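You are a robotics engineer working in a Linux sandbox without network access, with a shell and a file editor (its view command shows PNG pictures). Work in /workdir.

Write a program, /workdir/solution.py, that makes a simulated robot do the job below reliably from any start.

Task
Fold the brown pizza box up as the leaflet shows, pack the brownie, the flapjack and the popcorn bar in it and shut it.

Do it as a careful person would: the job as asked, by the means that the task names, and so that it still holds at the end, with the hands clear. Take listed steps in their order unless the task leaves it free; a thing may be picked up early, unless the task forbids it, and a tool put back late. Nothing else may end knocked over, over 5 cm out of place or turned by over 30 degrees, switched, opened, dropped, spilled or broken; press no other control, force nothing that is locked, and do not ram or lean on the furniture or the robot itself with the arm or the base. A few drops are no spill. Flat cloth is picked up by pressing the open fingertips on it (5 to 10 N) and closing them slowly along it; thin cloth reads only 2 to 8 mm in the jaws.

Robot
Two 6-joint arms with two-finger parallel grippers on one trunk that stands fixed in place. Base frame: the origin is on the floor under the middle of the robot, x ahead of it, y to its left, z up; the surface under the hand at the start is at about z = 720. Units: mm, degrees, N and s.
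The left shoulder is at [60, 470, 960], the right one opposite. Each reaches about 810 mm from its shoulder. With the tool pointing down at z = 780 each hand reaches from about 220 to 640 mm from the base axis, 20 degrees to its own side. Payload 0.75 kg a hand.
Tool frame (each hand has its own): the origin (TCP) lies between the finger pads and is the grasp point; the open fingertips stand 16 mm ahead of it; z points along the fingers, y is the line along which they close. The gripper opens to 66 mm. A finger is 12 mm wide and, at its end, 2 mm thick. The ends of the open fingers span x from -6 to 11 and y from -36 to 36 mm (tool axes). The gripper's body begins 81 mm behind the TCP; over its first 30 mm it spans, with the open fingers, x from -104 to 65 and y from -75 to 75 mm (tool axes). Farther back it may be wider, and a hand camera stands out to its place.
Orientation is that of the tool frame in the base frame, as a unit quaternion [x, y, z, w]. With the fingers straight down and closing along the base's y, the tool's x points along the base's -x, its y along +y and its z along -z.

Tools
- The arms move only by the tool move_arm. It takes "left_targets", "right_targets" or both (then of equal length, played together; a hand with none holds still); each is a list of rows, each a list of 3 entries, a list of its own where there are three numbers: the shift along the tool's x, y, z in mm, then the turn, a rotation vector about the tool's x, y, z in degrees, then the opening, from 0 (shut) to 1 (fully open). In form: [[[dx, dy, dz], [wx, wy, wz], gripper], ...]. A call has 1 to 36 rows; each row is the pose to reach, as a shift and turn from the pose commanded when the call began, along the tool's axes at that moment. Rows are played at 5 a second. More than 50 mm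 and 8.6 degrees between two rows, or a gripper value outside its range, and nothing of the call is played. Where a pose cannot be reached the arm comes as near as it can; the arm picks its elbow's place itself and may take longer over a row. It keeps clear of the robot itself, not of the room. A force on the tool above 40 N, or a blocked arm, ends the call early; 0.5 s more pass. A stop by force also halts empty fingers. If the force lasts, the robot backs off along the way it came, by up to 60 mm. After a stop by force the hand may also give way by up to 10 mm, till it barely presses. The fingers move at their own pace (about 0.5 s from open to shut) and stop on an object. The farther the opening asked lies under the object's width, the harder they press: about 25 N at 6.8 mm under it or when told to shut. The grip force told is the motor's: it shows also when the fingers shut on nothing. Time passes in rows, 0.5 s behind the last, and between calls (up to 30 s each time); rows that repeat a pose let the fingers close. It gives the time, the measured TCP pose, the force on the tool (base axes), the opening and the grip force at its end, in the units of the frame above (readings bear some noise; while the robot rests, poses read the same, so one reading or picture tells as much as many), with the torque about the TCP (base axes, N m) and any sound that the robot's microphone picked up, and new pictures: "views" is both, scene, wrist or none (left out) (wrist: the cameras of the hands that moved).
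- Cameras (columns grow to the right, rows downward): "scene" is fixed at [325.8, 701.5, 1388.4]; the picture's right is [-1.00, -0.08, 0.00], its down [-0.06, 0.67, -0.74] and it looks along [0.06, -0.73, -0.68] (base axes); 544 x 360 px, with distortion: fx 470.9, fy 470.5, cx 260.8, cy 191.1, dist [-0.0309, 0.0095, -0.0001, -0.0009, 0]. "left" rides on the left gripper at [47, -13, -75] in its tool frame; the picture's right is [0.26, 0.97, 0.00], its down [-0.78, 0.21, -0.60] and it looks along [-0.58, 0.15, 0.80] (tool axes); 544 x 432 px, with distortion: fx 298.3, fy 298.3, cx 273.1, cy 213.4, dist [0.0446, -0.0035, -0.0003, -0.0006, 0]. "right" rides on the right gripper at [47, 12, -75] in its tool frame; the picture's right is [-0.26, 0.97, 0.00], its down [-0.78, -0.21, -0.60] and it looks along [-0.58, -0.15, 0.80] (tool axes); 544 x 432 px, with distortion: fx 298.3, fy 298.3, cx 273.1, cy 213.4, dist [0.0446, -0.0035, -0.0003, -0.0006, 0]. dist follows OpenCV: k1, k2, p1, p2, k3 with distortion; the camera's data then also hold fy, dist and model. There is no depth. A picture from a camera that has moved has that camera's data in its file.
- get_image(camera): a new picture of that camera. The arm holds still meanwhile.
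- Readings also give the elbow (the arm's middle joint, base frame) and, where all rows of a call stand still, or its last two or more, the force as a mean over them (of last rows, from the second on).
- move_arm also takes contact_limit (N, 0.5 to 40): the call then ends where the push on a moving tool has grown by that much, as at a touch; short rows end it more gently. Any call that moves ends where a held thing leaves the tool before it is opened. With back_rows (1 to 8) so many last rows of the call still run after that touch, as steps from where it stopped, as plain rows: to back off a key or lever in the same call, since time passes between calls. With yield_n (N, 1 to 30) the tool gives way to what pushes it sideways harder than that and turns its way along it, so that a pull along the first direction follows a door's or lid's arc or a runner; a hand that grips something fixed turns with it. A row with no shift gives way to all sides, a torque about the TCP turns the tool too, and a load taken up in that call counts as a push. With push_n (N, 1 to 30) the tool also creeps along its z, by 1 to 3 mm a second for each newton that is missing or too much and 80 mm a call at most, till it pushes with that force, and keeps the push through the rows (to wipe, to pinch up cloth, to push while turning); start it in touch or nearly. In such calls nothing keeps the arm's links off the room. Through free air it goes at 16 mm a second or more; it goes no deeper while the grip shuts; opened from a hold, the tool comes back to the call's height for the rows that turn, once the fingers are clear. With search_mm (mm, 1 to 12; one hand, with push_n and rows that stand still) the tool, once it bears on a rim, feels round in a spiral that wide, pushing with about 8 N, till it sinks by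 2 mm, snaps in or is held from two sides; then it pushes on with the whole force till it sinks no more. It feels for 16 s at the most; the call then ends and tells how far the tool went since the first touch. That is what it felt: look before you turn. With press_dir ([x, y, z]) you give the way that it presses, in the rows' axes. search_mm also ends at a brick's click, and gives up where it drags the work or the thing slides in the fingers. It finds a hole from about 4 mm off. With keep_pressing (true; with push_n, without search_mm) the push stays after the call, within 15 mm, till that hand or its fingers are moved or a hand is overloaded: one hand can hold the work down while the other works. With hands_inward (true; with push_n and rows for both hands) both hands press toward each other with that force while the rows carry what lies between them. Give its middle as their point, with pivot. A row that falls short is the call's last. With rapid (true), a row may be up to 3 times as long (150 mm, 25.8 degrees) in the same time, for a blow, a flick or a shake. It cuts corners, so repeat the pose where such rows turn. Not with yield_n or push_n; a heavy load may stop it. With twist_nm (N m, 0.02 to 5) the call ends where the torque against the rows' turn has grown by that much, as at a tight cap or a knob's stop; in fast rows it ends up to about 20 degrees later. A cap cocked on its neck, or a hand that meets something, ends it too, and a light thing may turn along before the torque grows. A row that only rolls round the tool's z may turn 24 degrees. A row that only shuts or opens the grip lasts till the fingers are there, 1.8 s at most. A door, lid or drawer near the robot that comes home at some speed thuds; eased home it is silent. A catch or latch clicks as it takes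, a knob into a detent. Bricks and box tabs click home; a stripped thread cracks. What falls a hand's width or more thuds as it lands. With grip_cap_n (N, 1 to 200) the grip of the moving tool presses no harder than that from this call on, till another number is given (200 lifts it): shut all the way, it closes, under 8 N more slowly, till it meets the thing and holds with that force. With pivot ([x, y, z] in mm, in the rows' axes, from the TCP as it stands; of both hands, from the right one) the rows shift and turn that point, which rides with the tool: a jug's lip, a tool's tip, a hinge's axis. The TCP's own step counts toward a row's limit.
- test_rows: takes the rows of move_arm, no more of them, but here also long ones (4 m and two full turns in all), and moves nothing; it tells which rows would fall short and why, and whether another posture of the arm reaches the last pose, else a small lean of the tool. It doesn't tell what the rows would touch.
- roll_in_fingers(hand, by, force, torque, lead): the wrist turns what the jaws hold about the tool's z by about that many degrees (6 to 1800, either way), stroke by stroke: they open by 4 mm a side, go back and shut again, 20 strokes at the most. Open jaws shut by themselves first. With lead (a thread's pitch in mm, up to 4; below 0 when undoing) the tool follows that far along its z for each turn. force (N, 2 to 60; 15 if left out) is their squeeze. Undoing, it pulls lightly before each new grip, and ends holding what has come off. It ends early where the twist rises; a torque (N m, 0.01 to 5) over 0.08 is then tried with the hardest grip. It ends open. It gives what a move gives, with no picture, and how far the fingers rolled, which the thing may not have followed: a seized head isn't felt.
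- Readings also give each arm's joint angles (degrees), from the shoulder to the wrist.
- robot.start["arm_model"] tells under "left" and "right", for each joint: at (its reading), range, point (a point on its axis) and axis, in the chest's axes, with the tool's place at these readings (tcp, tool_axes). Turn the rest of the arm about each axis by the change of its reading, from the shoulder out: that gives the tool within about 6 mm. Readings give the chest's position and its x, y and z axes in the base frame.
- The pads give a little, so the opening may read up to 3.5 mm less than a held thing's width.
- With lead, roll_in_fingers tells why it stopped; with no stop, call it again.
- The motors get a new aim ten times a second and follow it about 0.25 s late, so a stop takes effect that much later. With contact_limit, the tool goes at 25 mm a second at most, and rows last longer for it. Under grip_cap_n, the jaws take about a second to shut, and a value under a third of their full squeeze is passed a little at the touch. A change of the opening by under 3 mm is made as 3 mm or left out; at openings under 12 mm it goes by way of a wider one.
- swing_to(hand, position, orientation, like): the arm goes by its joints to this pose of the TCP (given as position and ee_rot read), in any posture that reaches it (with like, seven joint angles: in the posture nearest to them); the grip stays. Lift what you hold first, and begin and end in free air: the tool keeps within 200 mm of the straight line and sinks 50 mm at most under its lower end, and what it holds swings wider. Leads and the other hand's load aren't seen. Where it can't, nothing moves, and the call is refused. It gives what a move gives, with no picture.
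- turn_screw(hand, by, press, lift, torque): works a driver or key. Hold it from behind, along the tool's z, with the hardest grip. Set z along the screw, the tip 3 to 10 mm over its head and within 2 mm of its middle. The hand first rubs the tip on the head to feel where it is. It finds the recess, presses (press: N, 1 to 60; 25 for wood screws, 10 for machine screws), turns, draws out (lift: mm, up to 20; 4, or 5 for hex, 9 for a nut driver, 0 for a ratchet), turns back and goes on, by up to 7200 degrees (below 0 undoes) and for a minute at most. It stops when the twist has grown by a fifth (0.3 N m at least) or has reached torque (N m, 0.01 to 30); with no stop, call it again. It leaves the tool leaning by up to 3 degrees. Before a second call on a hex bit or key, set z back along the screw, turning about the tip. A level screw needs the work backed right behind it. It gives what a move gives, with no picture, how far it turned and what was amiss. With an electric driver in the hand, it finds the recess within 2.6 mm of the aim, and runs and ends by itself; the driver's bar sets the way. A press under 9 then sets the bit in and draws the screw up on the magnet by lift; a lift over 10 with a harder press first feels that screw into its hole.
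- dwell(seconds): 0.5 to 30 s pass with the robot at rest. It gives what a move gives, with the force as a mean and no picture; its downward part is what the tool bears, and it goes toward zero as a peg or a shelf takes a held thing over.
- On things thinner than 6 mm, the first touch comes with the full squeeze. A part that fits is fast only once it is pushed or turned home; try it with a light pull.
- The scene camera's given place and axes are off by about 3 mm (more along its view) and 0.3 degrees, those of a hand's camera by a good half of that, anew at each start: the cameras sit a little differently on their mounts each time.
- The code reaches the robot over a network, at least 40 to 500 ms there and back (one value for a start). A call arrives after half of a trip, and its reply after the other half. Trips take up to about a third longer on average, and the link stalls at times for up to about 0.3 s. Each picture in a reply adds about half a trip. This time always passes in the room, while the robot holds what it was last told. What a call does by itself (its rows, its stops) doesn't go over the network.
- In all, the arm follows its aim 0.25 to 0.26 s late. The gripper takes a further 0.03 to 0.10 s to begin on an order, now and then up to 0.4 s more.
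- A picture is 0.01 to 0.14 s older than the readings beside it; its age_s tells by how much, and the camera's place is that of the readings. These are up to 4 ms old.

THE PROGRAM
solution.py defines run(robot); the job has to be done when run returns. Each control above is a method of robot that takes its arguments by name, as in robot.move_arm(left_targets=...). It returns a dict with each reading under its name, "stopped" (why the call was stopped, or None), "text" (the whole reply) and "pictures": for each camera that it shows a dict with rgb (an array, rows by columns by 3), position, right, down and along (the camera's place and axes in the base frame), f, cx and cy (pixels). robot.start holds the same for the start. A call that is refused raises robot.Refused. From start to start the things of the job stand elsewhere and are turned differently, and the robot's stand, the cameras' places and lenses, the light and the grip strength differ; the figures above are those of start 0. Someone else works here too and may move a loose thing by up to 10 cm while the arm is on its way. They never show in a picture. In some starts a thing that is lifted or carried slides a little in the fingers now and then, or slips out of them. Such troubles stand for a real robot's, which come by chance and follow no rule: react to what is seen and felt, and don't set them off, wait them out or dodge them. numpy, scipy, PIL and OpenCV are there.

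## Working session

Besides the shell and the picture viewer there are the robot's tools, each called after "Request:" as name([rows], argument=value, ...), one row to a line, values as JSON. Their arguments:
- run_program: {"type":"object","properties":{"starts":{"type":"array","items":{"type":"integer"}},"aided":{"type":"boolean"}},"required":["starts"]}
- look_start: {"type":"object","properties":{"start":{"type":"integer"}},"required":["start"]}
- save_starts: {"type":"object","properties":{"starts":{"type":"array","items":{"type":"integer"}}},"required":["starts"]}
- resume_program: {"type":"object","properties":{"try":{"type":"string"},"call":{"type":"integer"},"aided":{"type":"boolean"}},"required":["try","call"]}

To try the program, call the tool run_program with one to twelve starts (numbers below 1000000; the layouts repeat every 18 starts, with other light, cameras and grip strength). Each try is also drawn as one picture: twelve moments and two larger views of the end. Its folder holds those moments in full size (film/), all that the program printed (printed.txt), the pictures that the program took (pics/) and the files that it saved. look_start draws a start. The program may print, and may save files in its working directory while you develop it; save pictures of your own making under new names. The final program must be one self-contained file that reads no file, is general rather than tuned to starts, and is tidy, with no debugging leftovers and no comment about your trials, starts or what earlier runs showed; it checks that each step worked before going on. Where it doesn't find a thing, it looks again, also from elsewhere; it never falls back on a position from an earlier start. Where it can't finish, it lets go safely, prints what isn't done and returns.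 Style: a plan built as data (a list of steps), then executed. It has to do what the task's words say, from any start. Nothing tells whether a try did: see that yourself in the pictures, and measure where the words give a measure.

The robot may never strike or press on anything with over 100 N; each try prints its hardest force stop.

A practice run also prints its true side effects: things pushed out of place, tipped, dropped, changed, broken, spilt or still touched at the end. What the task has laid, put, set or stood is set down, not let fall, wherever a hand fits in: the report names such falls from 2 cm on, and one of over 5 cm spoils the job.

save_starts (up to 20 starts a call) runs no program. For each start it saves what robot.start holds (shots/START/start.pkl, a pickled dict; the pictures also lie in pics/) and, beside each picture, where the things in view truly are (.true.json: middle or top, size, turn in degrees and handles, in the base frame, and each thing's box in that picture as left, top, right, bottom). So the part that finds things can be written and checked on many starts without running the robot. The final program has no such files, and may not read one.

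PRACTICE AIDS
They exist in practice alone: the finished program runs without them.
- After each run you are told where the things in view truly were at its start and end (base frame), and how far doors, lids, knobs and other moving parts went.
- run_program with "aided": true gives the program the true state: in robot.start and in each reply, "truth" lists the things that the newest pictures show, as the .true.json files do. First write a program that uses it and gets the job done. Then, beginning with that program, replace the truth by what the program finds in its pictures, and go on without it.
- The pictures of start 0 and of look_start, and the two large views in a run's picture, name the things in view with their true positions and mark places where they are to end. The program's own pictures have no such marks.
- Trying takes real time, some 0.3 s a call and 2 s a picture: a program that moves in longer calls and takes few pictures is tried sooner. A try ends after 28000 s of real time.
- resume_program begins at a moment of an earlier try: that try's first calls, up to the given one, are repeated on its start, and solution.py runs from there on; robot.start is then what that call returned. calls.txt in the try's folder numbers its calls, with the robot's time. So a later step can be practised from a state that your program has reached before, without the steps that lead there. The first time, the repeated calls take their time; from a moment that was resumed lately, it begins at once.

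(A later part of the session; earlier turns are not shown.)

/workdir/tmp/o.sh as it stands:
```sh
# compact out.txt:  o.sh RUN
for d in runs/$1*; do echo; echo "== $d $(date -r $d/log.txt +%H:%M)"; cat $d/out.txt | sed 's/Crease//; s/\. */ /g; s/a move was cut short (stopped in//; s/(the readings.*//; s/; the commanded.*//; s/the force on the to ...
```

Request:
run_program(starts=[0,3,4,8,9,10,11,12], aided=true)

```text
start 0: the program ran to its end; ended at 524 s after 212 calls; force stops 0; side effects: none; picture: runs/026_start0/film.png
truly, at the start (base frame, mm): brown pizza box middle [369.0, -119.0, 721.0], turned -165.0 degrees; brownie middle [451.0, 268.0, 736.0], turned -119.0 degrees; brown pizza box inside top [370.0, -121.0, 723.0], turned -165.0 degrees; flapjack middle [511.0, 232.0, 736.0], turned -123.0 degrees; popcorn bar middle [571.0, 196.0, 736.0], turned -120.0 degrees; brown pizza box front wall middle [339.0, -7.0, 721.0], turned to -0.0 degrees (shut 90.0, open 0.0); brown pizza box wall top middle [331.0, 20.0, 721.0], turned to -0.0 degrees (shut 90.0, open 0.0); brown pizza box right side middle [262.0, -149.0, 721.0], turned to 0.0 degrees (shut 90.0, open 0.0); brown pizza box right front ear middle [231.0, -35.0, 721.0], turned to -0.0 degrees (shut 90.0, open 0.0); brown pizza box inner wall middle [324.0, 46.0, 721.0], turned to 0.0 degrees (shut 90.0, open 0.0); brown pizza box left side middle [477.0, -90.0, 721.0], turned to 0.0 degrees (shut 90.0, open 0.0); brown pizza box left front ear middle [445.0, 23.0, 721.0], turned to -0.0 degrees (shut 90.0, open 0.0); brown pizza box back wall middle [400.0, -231.0, 721.0], turned to -0.0 degrees (shut 90.0, open 0.0); brown pizza box right back ear middle [293.0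, -260.0, 721.0], turned to 0.0 degrees (shut 90.0, open 0.0); brown pizza box left back ear middle [507.0, -202.0, 721.0], turned to 0.0 degrees (shut 90.0, open 0.0); small baking tray middle [511.0, 232.0, 723.0], turned -121.0 degrees
truly, at the end (base frame, mm): brown pizza box middle [363.0, -50.0, 721.0], turned -170.0 degrees; brownie middle [451.0, 268.0, 736.0], turned -119.0 degrees; brown pizza box inside top [363.0, -52.0, 723.0], turned -170.0 degrees; flapjack middle [511.0, 232.0, 736.0], turned -123.0 degrees; popcorn bar middle [571.0, 196.0, 736.0], turned -120.0 degrees; brown pizza box inner wall middle [346.0, 44.0, 797.0], turned to 1.1 degrees (shut 90.0, open 0.0); brown pizza box wall top middle [345.0, 54.0, 771.0], turned to 39.5 degrees (shut 90.0, open 0.0); brown pizza box front wall middle [346.0, 48.0, 745.0], turned to 71.5 degrees (shut 90.0, open 0.0); brown pizza box left back ear middle [446.0, -124.0, 754.0], turned to 92.8 degrees (shut 90.0, open 0.0); brown pizza box right back ear middle [311.0, -147.0, 753.0], turned to 92.8 degrees (shut 90.0, open 0.0); brown pizza box left front ear middle [415.0, 45.0, 755.0], turned to 95.3 degrees (shut 90.0, open 0.0); brown pizza box right front ear middle [283.0, 23.0, 753.0], turned to 95.5 degrees (shut 90.0, open 0.0); brown pizza box back wall middle [382.0, -165.0, 722.0], turned to 0.2 degrees (shut 90.0, open 0.0); brown pizza box right side middle [270.0, -66.0, 745.0], turned to 73.1 degrees (shut 90.0, open 0.0); brown pizza box left side middle [457.0, -34.0, 745.0], turned to 68.8 degrees (shut 90.0, open 0.0); brown pizza box lid middle [401.0, -274.0, 722.0], turned to -0.3 degrees (shut 90.0, open 0.0)
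truly, parts that move: brown pizza box front wall turns from 90 (shut) to 0 (open) degrees: -0 at the start, -0.4 to 122.6 on the way, 71.5 at the end; brown pizza box wall top turns from 90 (shut) to 0 (open) degrees: -0 at the start, -0 to 75 on the way, 39.5 at the end; brown pizza box right side turns from 90 (shut) to 0 (open) degrees: 0 at the start, 0 to 156.6 on the way, 73.1 at the end; brown pizza box right front ear turns from 90 (shut) to 0 (open) degrees: -0 at the start, -64.6 to 160.4 on the way, 95.5 at the end; brown pizza box inner wall turns from 90 (shut) to 0 (open) degrees: 0 at the start, -1.3 to 14.7 on the way, 1.1 at the end; brown pizza box left side turns from 90 (shut) to 0 (open) degrees: 0 at the start, 0 to 140.6 on the way, 68.8 at the end; brown pizza box left front ear turns from 90 (shut) to 0 (open) degrees: -0 at the start, -12.6 to 159.7 on the way, 95.3 at the end; brown pizza box back wall turns from 90 (shut) to 0 (open) degrees: -0 at the start, -0.3 to 0.5 on the way, 0.2 at the end
EXC 'no room'

start 3: the program ran to its end; ended at 1051 s after 396 calls; force stops 1, the hardest at 40 N; side effects: none; picture: runs/026_start3/film.png
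truly, at the start (base frame, mm): brown pizza box middle [330.0, -104.0, 721.0], turned 158.0 degrees; brownie middle [428.0, 330.0, 736.0], turned -155.0 degrees; brown pizza box inside top [330.0, -106.0, 723.0], turned 158.0 degrees; flapjack middle [456.0, 265.0, 736.0], turned -159.0 degrees; popcorn bar middle [484.0, 201.0, 736.0], turned -156.0 degrees; brown pizza box front wall middle [374.0, 3.0, 721.0], turned to -0.0 degrees (shut 90.0, open 0.0); brown pizza box wall top middle [384.0, 29.0, 721.0], turned to -0.0 degrees (shut 90.0, open 0.0); brown pizza box inner wall middle [395.0, 55.0, 721.0], turned to -0.0 degrees (shut 90.0, open 0.0); brown pizza box right front ear middle [271.0, 46.0, 721.0], turned to -0.0 degrees (shut 90.0, open 0.0); brown pizza box right side middle [227.0, -63.0, 721.0], turned to -0.0 degrees (shut 90.0, open 0.0); brown pizza box left front ear middle [477.0, -37.0, 721.0], turned to -0.0 degrees (shut 90.0, open 0.0); brown pizza box left side middle [433.0, -146.0, 721.0], turned to -0.0 degrees (shut 90.0, open 0.0); brown pizza box back wall middle [287.0, -212.0, 721.0], turned to -0.0 degrees (shut 90.0, open 0.0); small baking tray middle [456.0, 265.0, 723.0], turned -157.0 degrees; brown pizza box right back ear middle [184.0, -170.0, 721.0], turned to 0.0 degrees (shut 90.0, open 0.0); brown pizza box left back ear middle [390.0, -253.0, 721.0], turned to 0.0 degrees (shut 90.0, open 0.0)
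truly, at the end (base frame, mm): brown pizza box middle [415.0, -44.0, 721.0], turned 180.0 degrees; brownie middle [428.0, 330.0, 736.0], turned -155.0 degrees; brown pizza box inside top [415.0, -45.0, 723.0], turned 180.0 degrees; flapjack middle [456.0, 265.0, 736.0], turned -159.0 degrees; popcorn bar middle [484.0, 201.0, 736.0], turned -156.0 degrees; brown pizza box wall top middle [416.0, 45.0, 771.0], turned to 88.3 degrees (shut 90.0, open 0.0); brown pizza box inner wall middle [416.0, 41.0, 747.0], turned to 90.9 degrees (shut 90.0, open 0.0); brown pizza box front wall middle [416.0, 48.0, 746.0], turned to 89.4 degrees (shut 90.0, open 0.0); brown pizza box lid flap middle [415.0, -304.0, 868.0], turned to 86.0 degrees (shut 90.0, open 0.0); brown pizza box right side middle [329.0, -44.0, 746.0], turned to 89.1 degrees (shut 90.0, open 0.0); brown pizza box left front ear middle [472.0, 45.0, 745.0], turned to 89.6 degrees (shut 90.0, open 0.0); brown pizza box lid middle [415.0, -247.0, 799.0], turned to 7.8 degrees (shut 90.0, open 0.0); brown pizza box left side middle [501.0, -44.0, 746.0], turned to 91.4 degrees (shut 90.0, open 0.0); brown pizza box left lid wing middle [493.0, -238.0, 815.0], turned to 102.2 degrees (shut 90.0, open 0.0); brown pizza box right back ear middle [356.0, -132.0, 746.0], turned to 89.1 degrees (shut 90.0, open 0.0); brown pizza box right lid wing middle [333.0, -237.0, 816.0], turned to 91.4 degrees (shut 90.0, open 0.0)
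truly, parts that move: brown pizza box front wall turns from 90 (shut) to 0 (open) degrees: -0 at the start, -0.1 to 91.1 on the way, 89.4 at the end; brown pizza box wall top turns from 90 (shut) to 0 (open) degrees: -0 at the start, -0 to 98.2 on the way, 88.3 at the end; brown pizza box inner wall turns from 90 (shut) to 0 (open) degrees: -0 at the start, -1.4 to 109.5 on the way, 90.9 at the end; brown pizza box right front ear turns from 90 (shut) to 0 (open) degrees: -0 at the start, -34.1 to 145.9 on the way, 89.6 at the end; brown pizza box right side turns from 90 (shut) to 0 (open) degrees: -0 at the start, -0 to 148.2 on the way, 89.1 at the end; brown pizza box left front ear turns from 90 (shut) to 0 (open) degrees: -0 at the start, -30.7 to 147.3 on the way, 89.6 at the end; brown pizza box left side turns from 90 (shut) to 0 (open) degrees: -0 at the start, -0 to 147.5 on the way, 91.4 at the end; brown pizza box back wall turns from 90 (shut) to 0 (open) degrees: -0 at the start, -0.4 to 80.4 on the way, 29.8 at the end
EXC 'no room'

start 4: the program ran to its end; ended at 1533 s after 538 calls; force stops 0; side effects: none; picture: runs/026_start4/film.png
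truly, at the start (base frame, mm): brown pizza box middle [356.0, -246.0, 721.0], turned -166.0 degrees; brownie middle [484.0, 246.0, 736.0], turned 162.0 degrees; brown pizza box inside top [357.0, -247.0, 723.0], turned -166.0 degrees; flapjack middle [460.0, 180.0, 736.0], turned 158.0 degrees; popcorn bar middle [436.0, 114.0, 736.0], turned 161.0 degrees; brown pizza box inner wall middle [315.0, -79.0, 721.0], turned to 0.0 degrees (shut 90.0, open 0.0); brown pizza box wall top middle [322.0, -106.0, 721.0], turned to -0.0 degrees (shut 90.0, open 0.0); brown pizza box front wall middle [329.0, -133.0, 721.0], turned to -0.0 degrees (shut 90.0, open 0.0); brown pizza box right front ear middle [221.0, -158.0, 721.0], turned to -0.0 degrees (shut 90.0, open 0.0); small baking tray middle [460.0, 180.0, 723.0], turned 160.0 degrees; brown pizza box left front ear middle [436.0, -105.0, 721.0], turned to -0.0 degrees (shut 90.0, open 0.0); brown pizza box right side middle [249.0, -272.0, 721.0], turned to 0.0 degrees (shut 90.0, open 0.0); brown pizza box left side middle [464.0, -219.0, 721.0], turned to 0.0 degrees (shut 90.0, open 0.0); brown pizza box back wall middle [384.0, -358.0, 721.0], turned to -0.0 degrees (shut 90.0, open 0.0); brown pizza box right back ear middle [277.0, -385.0, 721.0], turned to 0.0 degrees (shut 90.0, open 0.0)
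truly, at the end (base frame, mm): brown pizza box middle [467.0, -48.0, 721.0], turned -165.0 degrees; brownie middle [481.0, 256.0, 736.0], turned 163.0 degrees; brown pizza box inside top [468.0, -50.0, 723.0], turned -165.0 degrees; popcorn bar middle [436.0, 123.0, 736.0], turned 162.0 degrees; brown pizza box right side middle [382.0, -71.0, 746.0], turned to 85.9 degrees (shut 90.0, open 0.0); brown pizza box right front ear middle [388.0, 18.0, 748.0], turned to 96.9 degrees (shut 90.0, open 0.0); brown pizza box inner wall middle [437.0, 65.0, 793.0], turned to -0.4 degrees (shut 90.0, open 0.0); brown pizza box lid flap middle [548.0, -346.0, 781.0], turned to 85.4 degrees (shut 90.0, open 0.0); brown pizza box front wall middle [440.0, 53.0, 742.0], turned to 56.0 degrees (shut 90.0, open 0.0); brown pizza box right back ear middle [432.0, -149.0, 748.0], turned to 90.7 degrees (shut 90.0, open 0.0); brown pizza box left front ear middle [503.0, 51.0, 749.0], turned to 93.8 degrees (shut 90.0, open 0.0); brown pizza box left side middle [553.0, -25.0, 746.0], turned to 84.3 degrees (shut 90.0, open 0.0); brown pizza box right lid wing middle [451.0, -286.0, 765.0], turned to 102.2 degrees (shut 90.0, open 0.0); brown pizza box lid middle [526.0, -265.0, 746.0], turned to -1.7 degrees (shut 90.0, open 0.0); brown pizza box left back ear middle [550.0, -116.0, 749.0], turned to 93.1 degrees (shut 90.0, open 0.0); brown pizza box back wall middle [498.0, -160.0, 726.0], turned to 11.5 degrees (shut 90.0, open 0.0)
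truly, parts that move: brown pizza box inner wall turns from 90 (shut) to 0 (open) degrees: 0 at the start, -16.5 to 36.2 on the way, -0.4 at the end; brown pizza box wall top turns from 90 (shut) to 0 (open) degrees: -0 at the start, -0 to 77.6 on the way, 36.8 at the end; brown pizza box front wall turns from 90 (shut) to 0 (open) degrees: -0 at the start, -0.2 to 105.9 on the way, 56 at the end; brown pizza box right front ear turns from 90 (shut) to 0 (open) degrees: -0 at the start, -47.2 to 164.5 on the way, 96.9 at the end; brown pizza box left front ear turns from 90 (shut) to 0 (open) degrees: -0 at the start, -18.8 to 159.6 on the way, 93.8 at the end; brown pizza box right side turns from 90 (shut) to 0 (open) degrees: 0 at the start, 0 to 151.5 on the way, 85.9 at the end; brown pizza box left side turns from 90 (shut) to 0 (open) degrees: 0 at the start, 0 to 143 on the way, 84.3 at the end; brown pizza box back wall turns from 90 (shut) to 0 (open) degrees: -0 at the start, -0.8 to 11.5 on the way, 11.5 at the end
FAILED 9
EXC 'no room'

start 8: the program ran to its end; ended at 1683 s after 619 calls; force stops 0; side effects: none; picture: runs/026_start8/film.png
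truly, at the start (base frame, mm): brown pizza box middle [327.0, -141.0, 721.0], turned 154.0 degrees; brownie middle [301.0, 289.0, 736.0], turned -130.0 degrees; brown pizza box inside top [327.0, -142.0, 723.0], turned 154.0 degrees; flapjack middle [354.0, 243.0, 736.0], turned -134.0 degrees; popcorn bar middle [406.0, 196.0, 736.0], turned -131.0 degrees; small baking tray middle [354.0, 243.0, 723.0], turned -132.0 degrees; brown pizza box front wall middle [379.0, -36.0, 721.0], turned to -0.0 degrees (shut 90.0, open 0.0); brown pizza box wall top middle [391.0, -11.0, 721.0], turned to -0.0 degrees (shut 90.0, open 0.0); brown pizza box right side middle [228.0, -91.0, 721.0], turned to 0.0 degrees (shut 90.0, open 0.0); brown pizza box inner wall middle [403.0, 13.0, 721.0], turned to 0.0 degrees (shut 90.0, open 0.0); brown pizza box left side middle [427.0, -190.0, 721.0], turned to 0.0 degrees (shut 90.0, open 0.0); brown pizza box right front ear middle [280.0, 14.0, 721.0], turned to -0.0 degrees (shut 90.0, open 0.0); brown pizza box left front ear middle [479.0, -84.0, 721.0], turned to -0.0 degrees (shut 90.0, open 0.0); brown pizza box back wall middle [276.0, -245.0, 721.0], turned to -0.0 degrees (shut 90.0, open 0.0); brown pizza box left back ear middle [376.0, -293.0, 721.0], turned to 0.0 degrees (shut 90.0, open 0.0); leaflet middle [632.0, -166.0, 853.0], turned -88.0 degrees
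truly, at the end (base frame, mm): brown pizza box middle [447.0, 3.0, 721.0], turned -177.0 degrees; brownie middle [301.0, 289.0, 736.0], turned -130.0 degrees; brown pizza box inside top [447.0, 1.0, 723.0], turned -177.0 degrees; flapjack middle [354.0, 243.0, 736.0], turned -134.0 degrees; popcorn bar middle [406.0, 196.0, 736.0], turned -131.0 degrees; brown pizza box wall top middle [443.0, 91.0, 771.0], turned to 80.3 degrees (shut 90.0, open 0.0); brown pizza box inner wall middle [443.0, 87.0, 747.0], turned to 98.7 degrees (shut 90.0, open 0.0); brown pizza box front wall middle [443.0, 94.0, 746.0], turned to 89.5 degrees (shut 90.0, open 0.0); brown pizza box lid flap middle [462.0, -306.0, 778.0], turned to 86.1 degrees (shut 90.0, open 0.0); brown pizza box left side middle [533.0, 7.0, 746.0], turned to 91.2 degrees (shut 90.0, open 0.0); brown pizza box right side middle [361.0, -2.0, 746.0], turned to 89.6 degrees (shut 90.0, open 0.0); brown pizza box left back ear middle [510.0, -82.0, 745.0], turned to 92.1 degrees (shut 90.0, open 0.0); brown pizza box right back ear middle [392.0, -89.0, 746.0], turned to 87.6 degrees (shut 90.0, open 0.0); brown pizza box lid middle [458.0, -222.0, 744.0], turned to -1.6 degrees (shut 90.0, open 0.0); brown pizza box right lid wing middle [368.0, -227.0, 762.0], turned to 63.4 degrees (shut 90.0, open 0.0); brown pizza box back wall middle [453.0, -113.0, 726.0], turned to 10.8 degrees (shut 90.0, open 0.0)
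truly, parts that move: brown pizza box front wall turns from 90 (shut) to 0 (open) degrees: -0 at the start, -1 to 90.9 on the way, 89.5 at the end; brown pizza box wall top turns from 90 (shut) to 0 (open) degrees: -0 at the start, -0 to 97.6 on the way, 80.3 at the end; brown pizza box right side turns from 90 (shut) to 0 (open) degrees: 0 at the start, 0 to 152.1 on the way, 89.6 at the end; brown pizza box inner wall turns from 90 (shut) to 0 (open) degrees: 0 at the start, -1.5 to 109.8 on the way, 98.7 at the end; brown pizza box left side turns from 90 (shut) to 0 (open) degrees: 0 at the start, 0 to 148 on the way, 91.2 at the end; brown pizza box right front ear turns from 90 (shut) to 0 (open) degrees: -0 at the start, -49 to 143.3 on the way, 89.6 at the end; brown pizza box left front ear turns from 90 (shut) to 0 (open) degrees: -0 at the start, -32.8 to 154.1 on the way, 89.6 at the end; brown pizza box back wall turns from 90 (shut) to 0 (open) degrees: -0 at the start, -0.4 to 37.7 on the way, 10.8 at the end
FAILED 10
FAILED 11
EXC 'no room'

start 9: the program ran to its end; ended at 1536 s after 611 calls; force stops 1, the hardest at 40 N; side effects: none; picture: runs/026_start9/film.png
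truly, at the start (base frame, mm): brown pizza box middle [382.0, -154.0, 721.0], turned 170.0 degrees; brownie middle [358.0, 233.0, 736.0], turned -87.0 degrees; brown pizza box inside top [381.0, -156.0, 723.0], turned 170.0 degrees; flapjack middle [428.0, 234.0, 736.0], turned -91.0 degrees; popcorn bar middle [498.0, 235.0, 736.0], turned -88.0 degrees; brown pizza box right side middle [272.0, -134.0, 721.0], turned to 0.0 degrees (shut 90.0, open 0.0); brown pizza box front wall middle [403.0, -40.0, 721.0], turned to -0.0 degrees (shut 90.0, open 0.0); brown pizza box right front ear middle [294.0, -19.0, 721.0], turned to -0.0 degrees (shut 90.0, open 0.0); brown pizza box wall top middle [408.0, -13.0, 721.0], turned to -0.0 degrees (shut 90.0, open 0.0); brown pizza box inner wall middle [413.0, 14.0, 721.0], turned to 0.0 degrees (shut 90.0, open 0.0); brown pizza box back wall middle [361.0, -269.0, 721.0], turned to -0.0 degrees (shut 90.0, open 0.0); brown pizza box right back ear middle [252.0, -248.0, 721.0], turned to 0.0 degrees (shut 90.0, open 0.0); brown pizza box left side middle [491.0, -174.0, 721.0], turned to 0.0 degrees (shut 90.0, open 0.0); brown pizza box left front ear middle [512.0, -59.0, 721.0], turned to -0.0 degrees (shut 90.0, open 0.0); brown pizza box left back ear middle [470.0, -288.0, 721.0], turned to 0.0 degrees (shut 90.0, open 0.0); brown pizza box lid middle [341.0, -378.0, 721.0], turned to 0.0 degrees (shut 90.0, open 0.0)
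truly, at the end (base frame, mm): brown pizza box middle [399.0, -44.0, 721.0], turned -176.0 degrees; brownie middle [358.0, 233.0, 736.0], turned -87.0 degrees; brown pizza box inside top [400.0, -46.0, 723.0], turned -176.0 degrees; flapjack middle [428.0, 234.0, 736.0], turned -91.0 degrees; popcorn bar middle [498.0, 235.0, 736.0], turned -88.0 degrees; brown pizza box right side middle [310.0, -51.0, 746.0], turned to 81.8 degrees (shut 90.0, open 0.0); brown pizza box lid flap middle [419.0, -310.0, 863.0], turned to 84.1 degrees (shut 90.0, open 0.0); brown pizza box right front ear middle [332.0, 43.0, 750.0], turned to 82.3 degrees (shut 90.0, open 0.0); brown pizza box inner wall middle [392.0, 61.0, 774.0], turned to 57.8 degrees (shut 90.0, open 0.0); brown pizza box front wall middle [391.0, 65.0, 738.0], turned to 43.4 degrees (shut 90.0, open 0.0); brown pizza box wall top middle [390.0, 82.0, 759.0], turned to 49.0 degrees (shut 90.0, open 0.0); brown pizza box right back ear middle [343.0, -135.0, 750.0], turned to 92.9 degrees (shut 90.0, open 0.0); brown pizza box left front ear middle [452.0, 52.0, 748.0], turned to 82.2 degrees (shut 90.0, open 0.0); brown pizza box left side middle [488.0, -38.0, 746.0], turned to 85.5 degrees (shut 90.0, open 0.0); brown pizza box lid middle [414.0, -248.0, 796.0], turned to 1.8 degrees (shut 90.0, open 0.0); brown pizza box left lid wing middle [495.0, -235.0, 814.0], turned to 93.0 degrees (shut 90.0, open 0.0)
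truly, parts that move: brown pizza box right side turns from 90 (shut) to 0 (open) degrees: 0 at the start, 0 to 157.3 on the way, 81.8 at the end; brown pizza box front wall turns from 90 (shut) to 0 (open) degrees: -0 at the start, -1 to 91.4 on the way, 43.4 at the end; brown pizza box right front ear turns from 90 (shut) to 0 (open) degrees: -0 at the start, -66.9 to 152.7 on the way, 82.3 at the end; brown pizza box wall top turns from 90 (shut) to 0 (open) degrees: -0 at the start, -0 to 98.3 on the way, 49 at the end; brown pizza box inner wall turns from 90 (shut) to 0 (open) degrees: 0 at the start, -1.3 to 108.5 on the way, 57.8 at the end; brown pizza box back wall turns from 90 (shut) to 0 (open) degrees: -0 at the start, -0.5 to 87.9 on the way, 33.7 at the end; brown pizza box right back ear turns from 90 (shut) to 0 (open) degrees: 0 at the start, -66.8 to 172 on the way, 92.9 at the end; brown pizza box left side turns from 90 (shut) to 0 (open) degrees: 0 at the start, 0 to 145.6 on the way, 85.5 at the end
FAILED 9
FAILED 13
EXC 'no room'

start 10: the program ran to its end; ended at 1155 s after 468 calls; force stops 1, the hardest at 40 N; side effects: none; picture: runs/026_start10/film.png
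truly, at the start (base frame, mm): brown pizza box middle [418.0, -117.0, 721.0], turned 167.0 degrees; brownie middle [455.0, 348.0, 736.0], turned -121.0 degrees; brown pizza box inside top [418.0, -118.0, 723.0], turned 167.0 degrees; flapjack middle [514.0, 310.0, 736.0], turned -125.0 degrees; popcorn bar middle [573.0, 272.0, 736.0], turned -122.0 degrees; small baking tray middle [514.0, 310.0, 723.0], turned -123.0 degrees; brown pizza box right front ear middle [337.0, 23.0, 721.0], turned to -0.0 degrees (shut 90.0, open 0.0); brown pizza box right side middle [310.0, -92.0, 721.0], turned to 0.0 degrees (shut 90.0, open 0.0); brown pizza box front wall middle [445.0, -3.0, 721.0], turned to -0.0 degrees (shut 90.0, open 0.0); brown pizza box wall top middle [451.0, 24.0, 721.0], turned to -0.0 degrees (shut 90.0, open 0.0); brown pizza box inner wall middle [457.0, 51.0, 721.0], turned to 0.0 degrees (shut 90.0, open 0.0); brown pizza box right back ear middle [284.0, -204.0, 721.0], turned to 0.0 degrees (shut 90.0, open 0.0); brown pizza box back wall middle [392.0, -230.0, 721.0], turned to -0.0 degrees (shut 90.0, open 0.0); brown pizza box left front ear middle [553.0, -27.0, 721.0], turned to -0.0 degrees (shut 90.0, open 0.0); brown pizza box left side middle [527.0, -142.0, 721.0], turned to 0.0 degrees (shut 90.0, open 0.0); brown pizza box left back ear middle [501.0, -254.0, 721.0], turned to 0.0 degrees (shut 90.0, open 0.0)
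truly, at the end (base frame, mm): brown pizza box middle [424.0, -46.0, 722.0], turned -178.0 degrees; brownie middle [455.0, 348.0, 736.0], turned -121.0 degrees; brown pizza box inside top [424.0, -48.0, 723.0], turned -178.0 degrees; flapjack middle [514.0, 310.0, 736.0], turned -125.0 degrees; popcorn bar middle [573.0, 272.0, 736.0], turned -122.0 degrees; brown pizza box lid flap middle [437.0, -355.0, 741.0], turned to 102.9 degrees (shut 90.0, open 0.0); brown pizza box lid middle [434.0, -273.0, 721.0], turned to 0.0 degrees (shut 90.0, open 0.0); brown pizza box left lid wing middle [516.0, -273.0, 741.0], turned to 90.6 degrees (shut 90.0, open 0.0); brown pizza box right lid wing middle [353.0, -280.0, 741.0], turned to 92.1 degrees (shut 90.0, open 0.0); brown pizza box back wall middle [429.0, -162.0, 722.0], turned to -0.0 degrees (shut 90.0, open 0.0); brown pizza box left back ear middle [490.0, -131.0, 750.0], turned to 90.9 degrees (shut 90.0, open 0.0); brown pizza box right back ear middle [366.0, -135.0, 749.0], turned to 93.0 degrees (shut 90.0, open 0.0); small baking tray middle [514.0, 310.0, 723.0], turned -123.0 degrees; brown pizza box wall top middle [419.0, 59.0, 771.0], turned to 43.6 degrees (shut 90.0, open 0.0); brown pizza box left side middle [514.0, -42.0, 746.0], turned to 82.1 degrees (shut 90.0, open 0.0); brown pizza box right side middle [335.0, -50.0, 746.0], turned to 83.8 degrees (shut 90.0, open 0.0)
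truly, parts that move: brown pizza box right front ear turns from 90 (shut) to 0 (open) degrees: -0 at the start, -50 to 153.4 on the way, 89.9 at the end; brown pizza box right side turns from 90 (shut) to 0 (open) degrees: 0 at the start, 0 to 152.3 on the way, 83.8 at the end; brown pizza box front wall turns from 90 (shut) to 0 (open) degrees: -0 at the start, -0.4 to 124.1 on the way, 72.4 at the end; brown pizza box wall top turns from 90 (shut) to 0 (open) degrees: -0 at the start, -0 to 79.9 on the way, 43.6 at the end; brown pizza box inner wall turns from 90 (shut) to 0 (open) degrees: 0 at the start, -0.6 to 111.2 on the way, 60.7 at the end; brown pizza box right back ear turns from 90 (shut) to 0 (open) degrees: 0 at the start, -50 to 172 on the way, 93 at the end; brown pizza box back wall turns from 90 (shut) to 0 (open) degrees: -0 at the start, -0.4 to 0.3 on the way, -0 at the end; brown pizza box left front ear turns from 90 (shut) to 0 (open) degrees: -0 at the start, -20 to 161.4 on the way, 87.3 at the end
FAILED 9
EXC 'no room'

start 11: the program ran to its end; ended at 1199 s after 534 calls; force stops 1, the hardest at 40 N; side effects: none; picture: runs/026_start11/film.png
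truly, at the start (base frame, mm): brown pizza box middle [345.0, -84.0, 721.0], turned 170.0 degrees; brownie middle [389.0, 250.0, 736.0], turned -56.0 degrees; brown pizza box inside top [345.0, -86.0, 723.0], turned 170.0 degrees; flapjack middle [449.0, 287.0, 736.0], turned -60.0 degrees; popcorn bar middle [508.0, 325.0, 736.0], turned -57.0 degrees; small baking tray middle [449.0, 287.0, 723.0], turned -58.0 degrees; brown pizza box front wall middle [365.0, 30.0, 721.0], turned to -0.0 degrees (shut 90.0, open 0.0); brown pizza box wall top middle [370.0, 58.0, 721.0], turned to -0.0 degrees (shut 90.0, open 0.0); brown pizza box inner wall middle [374.0, 85.0, 721.0], turned to 0.0 degrees (shut 90.0, open 0.0); brown pizza box left front ear middle [475.0, 13.0, 721.0], turned to -0.0 degrees (shut 90.0, open 0.0); brown pizza box right side middle [236.0, -66.0, 721.0], turned to 0.0 degrees (shut 90.0, open 0.0); brown pizza box left side middle [455.0, -103.0, 721.0], turned to 0.0 degrees (shut 90.0, open 0.0); brown pizza box back wall middle [326.0, -199.0, 721.0], turned to -0.0 degrees (shut 90.0, open 0.0); brown pizza box right back ear middle [216.0, -180.0, 721.0], turned to 0.0 degrees (shut 90.0, open 0.0); brown pizza box left back ear middle [435.0, -217.0, 721.0], turned to 0.0 degrees (shut 90.0, open 0.0); leaflet middle [704.0, -103.0, 853.0], turned -92.0 degrees
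truly, at the end (base frame, mm): brown pizza box middle [403.0, -31.0, 721.0], turned -166.0 degrees; brownie middle [389.0, 250.0, 736.0], turned -56.0 degrees; brown pizza box inside top [404.0, -33.0, 723.0], turned -166.0 degrees; flapjack middle [449.0, 287.0, 736.0], turned -60.0 degrees; popcorn bar middle [508.0, 325.0, 736.0], turned -57.0 degrees; brown pizza box right side middle [318.0, -53.0, 746.0], turned to 86.6 degrees (shut 90.0, open 0.0); brown pizza box lid flap middle [470.0, -296.0, 854.0], turned to 84.4 degrees (shut 90.0, open 0.0); brown pizza box inner wall middle [379.0, 66.0, 771.0], turned to 61.9 degrees (shut 90.0, open 0.0); brown pizza box right front ear middle [324.0, 43.0, 748.0], turned to 84.0 degrees (shut 90.0, open 0.0); brown pizza box wall top middle [373.0, 89.0, 761.0], turned to 53.5 degrees (shut 90.0, open 0.0); brown pizza box front wall middle [377.0, 74.0, 740.0], turned to 47.8 degrees (shut 90.0, open 0.0); brown pizza box right back ear middle [366.0, -131.0, 748.0], turned to 91.9 degrees (shut 90.0, open 0.0); brown pizza box lid middle [454.0, -233.0, 792.0], turned to -0.9 degrees (shut 90.0, open 0.0); brown pizza box left side middle [487.0, -10.0, 746.0], turned to 89.6 degrees (shut 90.0, open 0.0); brown pizza box left lid wing middle [531.0, -206.0, 810.0], turned to 92.5 degrees (shut 90.0, open 0.0); brown pizza box right lid wing middle [374.0, -246.0, 810.0], turned to 92.5 degrees (shut 90.0, open 0.0)
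truly, parts that move: brown pizza box front wall turns from 90 (shut) to 0 (open) degrees: -0 at the start, -1 to 90.5 on the way, 47.8 at the end; brown pizza box wall top turns from 90 (shut) to 0 (open) degrees: -0 at the start, -0 to 97.2 on the way, 53.5 at the end; brown pizza box inner wall turns from 90 (shut) to 0 (open) degrees: 0 at the start, -1.2 to 110.3 on the way, 61.9 at the end; brown pizza box left front ear turns from 90 (shut) to 0 (open) degrees: -0 at the start, -55.4 to 155 on the way, 86.7 at the end; brown pizza box right side turns from 90 (shut) to 0 (open) degrees: 0 at the start, 0 to 147.8 on the way, 86.6 at the end; brown pizza box left side turns from 90 (shut) to 0 (open) degrees: 0 at the start, 0 to 154 on the way, 89.6 at the end; brown pizza box back wall turns from 90 (shut) to 0 (open) degrees: -0 at the start, -0.5 to 89.7 on the way, 32.7 at the end; brown pizza box right back ear turns from 90 (shut) to 0 (open) degrees: 0 at the start, -32.4 to 172 on the way, 91.9 at the end
EXC 'no room'

start 12: the program ran to its end; ended at 984 s after 422 calls; force stops 0; side effects: bake box lid is still touched; bake box left dust is still touched; bake box right back ear is still touched; picture: runs/026_start12/film.png
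truly, at the start (base frame, mm): brown pizza box middle [366.0, -72.0, 721.0], turned -162.0 degrees; brownie middle [421.0, 251.0, 736.0], turned 42.0 degrees; brown pizza box inside top [366.0, -74.0, 723.0], turned -162.0 degrees; flapjack middle [376.0, 305.0, 736.0], turned 38.0 degrees; popcorn bar middle [332.0, 358.0, 736.0], turned 41.0 degrees; small baking tray middle [376.0, 305.0, 723.0], turned 40.0 degrees; brown pizza box front wall middle [330.0, 39.0, 721.0], turned to -0.0 degrees (shut 90.0, open 0.0); brown pizza box wall top middle [322.0, 65.0, 721.0], turned to -0.0 degrees (shut 90.0, open 0.0); brown pizza box inner wall middle [313.0, 91.0, 721.0], turned to 0.0 degrees (shut 90.0, open 0.0); brown pizza box left side middle [472.0, -38.0, 721.0], turned to 0.0 degrees (shut 90.0, open 0.0); brown pizza box right side middle [260.0, -106.0, 721.0], turned to 0.0 degrees (shut 90.0, open 0.0); brown pizza box left front ear middle [435.0, 74.0, 721.0], turned to -0.0 degrees (shut 90.0, open 0.0); brown pizza box right front ear middle [224.0, 6.0, 721.0], turned to -0.0 degrees (shut 90.0, open 0.0); brown pizza box back wall middle [402.0, -183.0, 721.0], turned to -0.0 degrees (shut 90.0, open 0.0); brown pizza box left back ear middle [507.0, -148.0, 721.0], turned to 0.0 degrees (shut 90.0, open 0.0); brown pizza box right back ear middle [296.0, -216.0, 721.0], turned to 0.0 degrees (shut 90.0, open 0.0)
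truly, at the end (base frame, mm): brown pizza box middle [246.0, 1.0, 722.0], turned 174.0 degrees; brownie middle [421.0, 251.0, 736.0], turned 42.0 degrees; brown pizza box inside top [246.0, -1.0, 723.0], turned 174.0 degrees; flapjack middle [376.0, 305.0, 736.0], turned 38.0 degrees; popcorn bar middle [332.0, 358.0, 736.0], turned 41.0 degrees; brown pizza box left lid wing middle [316.0, -237.0, 737.0], turned to 55.0 degrees (shut 90.0, open 0.0); brown pizza box lid middle [224.0, -225.0, 721.0], turned to 0.1 degrees (shut 90.0, open 0.0); brown pizza box left back ear middle [301.0, -95.0, 751.0], turned to 86.1 degrees (shut 90.0, open 0.0); brown pizza box back wall middle [235.0, -115.0, 721.0], turned to -0.1 degrees (shut 90.0, open 0.0); brown pizza box lid flap middle [214.0, -331.0, 722.0], turned to 0.5 degrees (shut 90.0, open 0.0); brown pizza box left side middle [337.0, -8.0, 746.0], turned to 79.1 degrees (shut 90.0, open 0.0); brown pizza box right back ear middle [174.0, -81.0, 750.0], turned to 88.1 degrees (shut 90.0, open 0.0); brown pizza box left front ear middle [317.0, 86.0, 751.0], turned to 84.3 degrees (shut 90.0, open 0.0); brown pizza box inner wall middle [257.0, 109.0, 773.0], turned to 79.9 degrees (shut 90.0, open 0.0); brown pizza box wall top middle [259.0, 129.0, 758.0], turned to 27.8 degrees (shut 90.0, open 0.0); brown pizza box front wall middle [257.0, 110.0, 738.0], turned to 43.0 degrees (shut 90.0, open 0.0)
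truly, parts that move: brown pizza box front wall turns from 90 (shut) to 0 (open) degrees: -0 at the start, -0.3 to 91 on the way, 43 at the end; brown pizza box wall top turns from 90 (shut) to 0 (open) degrees: -0 at the start, -0.1 to 59.2 on the way, 27.8 at the end; brown pizza box inner wall turns from 90 (shut) to 0 (open) degrees: 0 at the start, -0.6 to 135.2 on the way, 79.9 at the end; brown pizza box left side turns from 90 (shut) to 0 (open) degrees: 0 at the start, 0 to 158.5 on the way, 79.1 at the end; brown pizza box right side turns from 90 (shut) to 0 (open) degrees: 0 at the start, 0 to 156.4 on the way, 76.9 at the end; brown pizza box left front ear turns from 90 (shut) to 0 (open) degrees: -0 at the start, -70.6 to 156 on the way, 84.3 at the end; brown pizza box right front ear turns from 90 (shut) to 0 (open) degrees: -0 at the start, -64.2 to 152.5 on the way, 75.5 at the end; brown pizza box back wall turns from 90 (shut) to 0 (open) degrees: -0 at the start, -0.5 to 3.2 on the way, -0.1 at the end
FAILED 9
EXC a move was cut short ()
```

```bash
cd /workdir; bash tmp/o.sh 026; grep -h -i "sound" runs/026*/log.txt | sed 's/.*\(s[0-9]* mov\).*!!/\1/' | sort | uniq -c | sort -rn | head
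```

```text
== runs/026_start0 15:20

 0 t35|16 FS=5 k3 |29 FS=16 kk |
 1 t100|38 Side FS=83 |
 2 t140|53 Carry |53 k0 |59 NS=4 k0 |70 NS=20 kk |
 3 t213|79 Side NS=92 NFE=-34 NBE=-34 |
 4 t252|94 Ear FBE=93 |
 5 t280|107 Ear NBE=93 |
 6 t307|120 Ear FFE=79 |
 7 t339|134 Ear NFE=77 |
 8 t369|147 Carry |147 k3 |153 top=9 k3 |168 top=14 |
 9 t459|177 Lock front=72 top=40 NS=73 NFE=96 inner=1 FS=69 FFE=95 |212 ! there is no room for it|
== runs/026_start10 15:42

 0 t33|16 FS=5 k2 |27 FS=21 kk |
 1 t95|36 Side FFE=-7 FS=84 FBE=-7 |
 2 t136|51 k3 |68 k0 |77 k1 |89 k2 |99 k3 |115 Carry |115 k0 |121 NS=6 k0 |131 NS=22 kk |
 3 t387|140 Side NFE=-24 NS=90 NBE=-24 |
 4 t436|157 Ear FBE=92 |
 5 t460|170 Ear NBE=94 |
 6 t493|184 Ear FFE=80 |
 7 t536|199 Ear NFE=82 |
 8 t567|212 Carry |212 k3 |218 top=9 inner=2 k3 |
 9 t628|234 Lock NFE=96 NS=74 front=72 top=44 inner=4 FFE=96 FS=72 |269 ! row 5 (left hand): at 40 N |290 Lock NFE=90 NS=84 inner=61 FS=82 |FAILED 9|
 10 t772|321 FFE=87 k0 |331 FW=5 k1 |342 FW=18 kk |351 FW=27 |360 FW=55 |369 FW=91 |
 11 t911|377 Carry |377 k2 |384 k2 |394 NW=11 k3 |407 NW=34 |416 NW=67 |425 NW=92 |
 12 t1066|433 flap=22 k0 |442 flap=68 |451 flap=93 |459 flap=103 |
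 13 t1155|468 ! there is no room for it|
== runs/026_start11 15:45

 0 t34|16 FS=3 k1 |29 FS=19 kk |
 1 t82|38 Side FFE=-26 FS=90 FBE=-26 |
 2 t124|53 Carry |53 k0 |59 NS=17 k0 |
 3 t173|70 Side NS=87 NBE=-15 NFE=-15 |
 4 t215|86 Carry |86 Ear |93 Ear FBE=93 |
 5 t272|106 Ear NBE=93 |
 6 t304|120 Ear FFE=83 |
 7 t337|134 Ear NFE=82 |
 8 t375|148 Carry |148 k0 |154 ! row 1 (left hand): at 40 N |167 top=6 inner=-1 k1 |180 top=12 kk |
 9 t464|189 Lock front=90 top=70 inner=108 FFE=90 NS=89 NFE=90 |
 10 t534|230 Carry FS=92 |230 FS=92 k1 |238 k1 |249 top=54 FW=18 k2 |259 inner=63 FW=31 |268 FW=37 |277 FW=63 |286 NS=87 FW=93 |
 11 t702|294 Carry front=51 FFE=88 |294 front=51 FFE=88 k0 |300 NW=22 k0 |309 NW=65 |318 NW=93 |
 12 t779|326 flap=21 k2 |336 flap=60 |345 flap=93 |353 flap=103 |
 13 t885|362 Prise lid=-2 NFE=85 flap=87 |379 Prise flap=83 |397 Prise |414 Prise |431 Prise |448 Prise |465 Prise |483 Prise |500 Prise back=16 |
 14 t1154|517 Lid front=48 back=90 |
 15 t1198|534 ! there is no room for it|
== runs/026_start12 15:37

 0 t35|16 Drag |16 k1 |24 FS=8 k1 |37 FS=19 kk |
 1 t102|46 Side FS=81 |61 Side FS=93 FFE=-37 FBE=-37 |
 2 t173|76 Carry |76 k1 |83 NS=8 k1 |96 NS=23 kk |
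 3 t247|105 Side NS=92 NFE=-34 NBE=-34 |
 4 t283|121 Ear FBE=93 |
 5 t321|135 Ear NBE=93 |
 6 t354|149 Ear FFE=85 FBE=87 |
 7 t397|164 Ear NFE=82 |
 8 t432|177 k1 |191 inner=8 k2 |201 Carry |201 |207 |217 Carry |217 |224 inner=21 |
 9 t600|234 Lock front=46 top=26 inner=81 FFE=87 NFE=87 |280 Lock front=50 top=29 inner=77 FS=76 NS=75 FFE=85 NFE=83 |311 Lock front=48 top=28 inner=79 |FAILED 9|
 10 t788|348 Carry front=42 FS=79 NS=77 NFE=76 |348 front=42 FS=79 NS=77 NFE=76 k3 |354 FW=11 k3 |368 FW=19 |377 |386 |395 FW=23 |404 FW=27 |413 ! a move was cut short ()|
== runs/026_start3 15:38

 0 t38|16 FS=10 k0 |26 FS=24 |
 1 t87|35 Side FFE=-14 FS=87 FBE=-14 |
 2 t128|50 Carry |50 k2 |56 ! row 2 (right hand): at 40 N |
 3 t198|72 Side NFE=-16 NS=88 NBE=-16 |
 4 t239|87 Carry |87 Ear |94 Ear FBE=94 |
 5 t296|107 Carry |107 Ear |114 Ear NBE=90 |
 6 t359|127 Ear FFE=79 |
 7 t394|141 Ear NFE=78 |
 8 t425|154 Carry |154 k0 |161 top=9 k0 |171 top=16 kk |
 9 t510|180 Lock front=89 top=88 inner=91 NFE=90 FFE=90 |
 10 t578|215 k0 |225 k1 |237 FW=9 k2 |247 FW=24 |256 FW=30 |265 FW=60 |274 FW=83 |282 FW=102 |
 11 t787|291 Carry FS=92 |291 FS=92 k0 |298 NW=23 k0 |307 NW=64 |316 NW=92 |
 12 t878|324 flap=22 k1 |337 flap=63 |346 flap=93 |354 flap=103 |
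 13 t976|363 Prise back=8 lid=6 flap=85 |
 14 t1012|380 Lid back=80 lid=8 |
 15 t1050|396 ! there is no room for it|
== runs/026_start4 15:56

 0 t39|16 k0 |26 k1 |37 k2 |47 k3 |60 FS=8 k0 |69 FS=10 |78 |87 FS=21 |
 1 t266|96 Drag |96 Side |103 Side FFE=-6 FS=84 FBE=-6 |
 2 t342|120 Carry |120 k3 |126 NS=18 k3 |
 3 t412|141 Side NFE=-23 NS=89 NBE=-23 |
 4 t457|156 Carry |156 Ear |163 Ear FBE=94 |
 5 t525|177 Carry |177 Ear |184 Ear NBE=94 |
 6 t592|197 Carry |197 Ear |204 Ear FFE=80 |
 7 t655|217 Carry |217 Ear |223 Ear NFE=76 NBE=91 |
 8 t711|237 Carry |237 k0 |243 top=10 k0 |253 inner=1 top=12 |
 9 t793|262 Carry |262 Lock |269 Lock top=37 front=60 NFE=98 FFE=95 NS=87 |318 Carry |318 Lock |FAILED 9|
 10 t942|326 FW=4 k3 |340 FW=12 kk |349 FW=14 |358 FW=32 |367 FW=36 |376 |385 FW=63 |394 FW=93 |
 11 t1162|402 Carry front=57 |402 front=57 k3 |408 k3 |421 NW=21 k0 |430 NW=28 |439 NW=40 |448 NW=58 |457 NW=82 |465 NW=102 |
 12 t1369|474 flap=24 k1 |486 flap=30 |495 flap=57 |504 flap=94 |512 flap=103 |
 13 t1496|521 Prise back=12 lid=-2 flap=85 |
 14 t1532|538 ! there is no room for it|
== runs/026_start8 16:01

 0 t36|16 k2 |27 k3 |42 k0 |51 k1 |63 k2 |73 k3 |87 FS=4 k0 |96 FS=19 kk |
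 1 t277|105 Side FS=87 FFE=-15 FBE=-15 |
 2 t320|120 k1 |135 NS=19 k2 |
 3 t393|145 Side NS=89 FS=78 NFE=-23 NBE=-23 |
 4 t433|160 Carry FS=82 |160 Ear FS=82 |167 Ear FS=87 FBE=94 |
 5 t496|181 Carry |181 Ear |188 Ear NBE=89 |
 6 t559|202 Ear FFE=82 |
 7 t593|216 Ear NFE=77 |
 8 t619|229 Carry |229 k2 |235 top=2 k2 |246 top=5 inner=6 k3 |
 9 t724|258 Carry |258 Lock |265 Lock front=90 top=80 inner=99 NFE=90 FFE=90 |
 10 t812|302 k2 |313 k3 |326 Carry FS=92 |326 FS=92 k0 |333 k0 |342 k1 |355 k2 |365 k3 |377 k0 |386 k1 |398 Carry |398 k2 |404 k2 |414 k3 |FAILED 10|
 11 t1173|426 Carry |426 k1 |432 k1 |445 k2 |455 k3 |469 k0 |478 k1 |492 k2 |502 k3 |517 k0 |526 NW=3 k1 |540 NW=25 kk |549 NW=64 |FAILED 11|
 12 t1528|558 flap=19 k0 |567 flap=32 |576 flap=63 |585 flap=93 |593 flap=103 |
 13 t1648|602 Prise back=11 lid=-2 FW=-1 flap=86 |
 14 t1682|619 ! there is no room for it|
== runs/026_start9 15:57

 0 t35|16 k1 |29 k2 |39 FS=4 k3 |52 FS=17 kk |
 1 t163|61 Side FS=86 FFE=-11 FBE=-11 |
 2 t207|76 k3 |93 NS=18 k0 |
 3 t285|102 Side NS=93 NFE=-35 NBE=-35 |
 4 t329|118 Carry |118 Ear |125 Ear FBE=94 |
 5 t394|139 Ear NBE=94 |
 6 t429|153 Ear FFE=80 FBE=92 |
 7 t474|168 Ear NFE=82 |
 8 t510|181 Carry |181 k3 |187 top=5 k3 |201 top=10 kk |210 top=17 |
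 9 t624|219 Carry |219 Lock |226 Lock NS=76 front=49 top=49 inner=56 FS=73 FBE=93 |268 ! row 3 (left hand): at 40 N |FAILED 9|
 10 t762|290 k1 |303 FW=4 k2 |313 FW=23 kk |322 FW=32 |331 FW=62 |340 FW=93 |
 11 t925|348 Carry |348 k2 |355 k2 |365 k3 |378 NW=23 k0 |387 NW=64 |396 NW=92 |
 12 t1094|404 flap=23 k0 |413 flap=65 |422 flap=95 |430 flap=103 |
 13 t1193|439 Prise flap=86 |456 Prise flap=83 |473 Prise |490 Prise |507 Prise |524 Prise |541 Prise |558 Prise |575 Prise |FAILED 13|
 14 t1484|592 Lid NS=82 front=43 NFE=82 inner=58 back=88 |
 15 t1535|611 ! there is no room for it|
```

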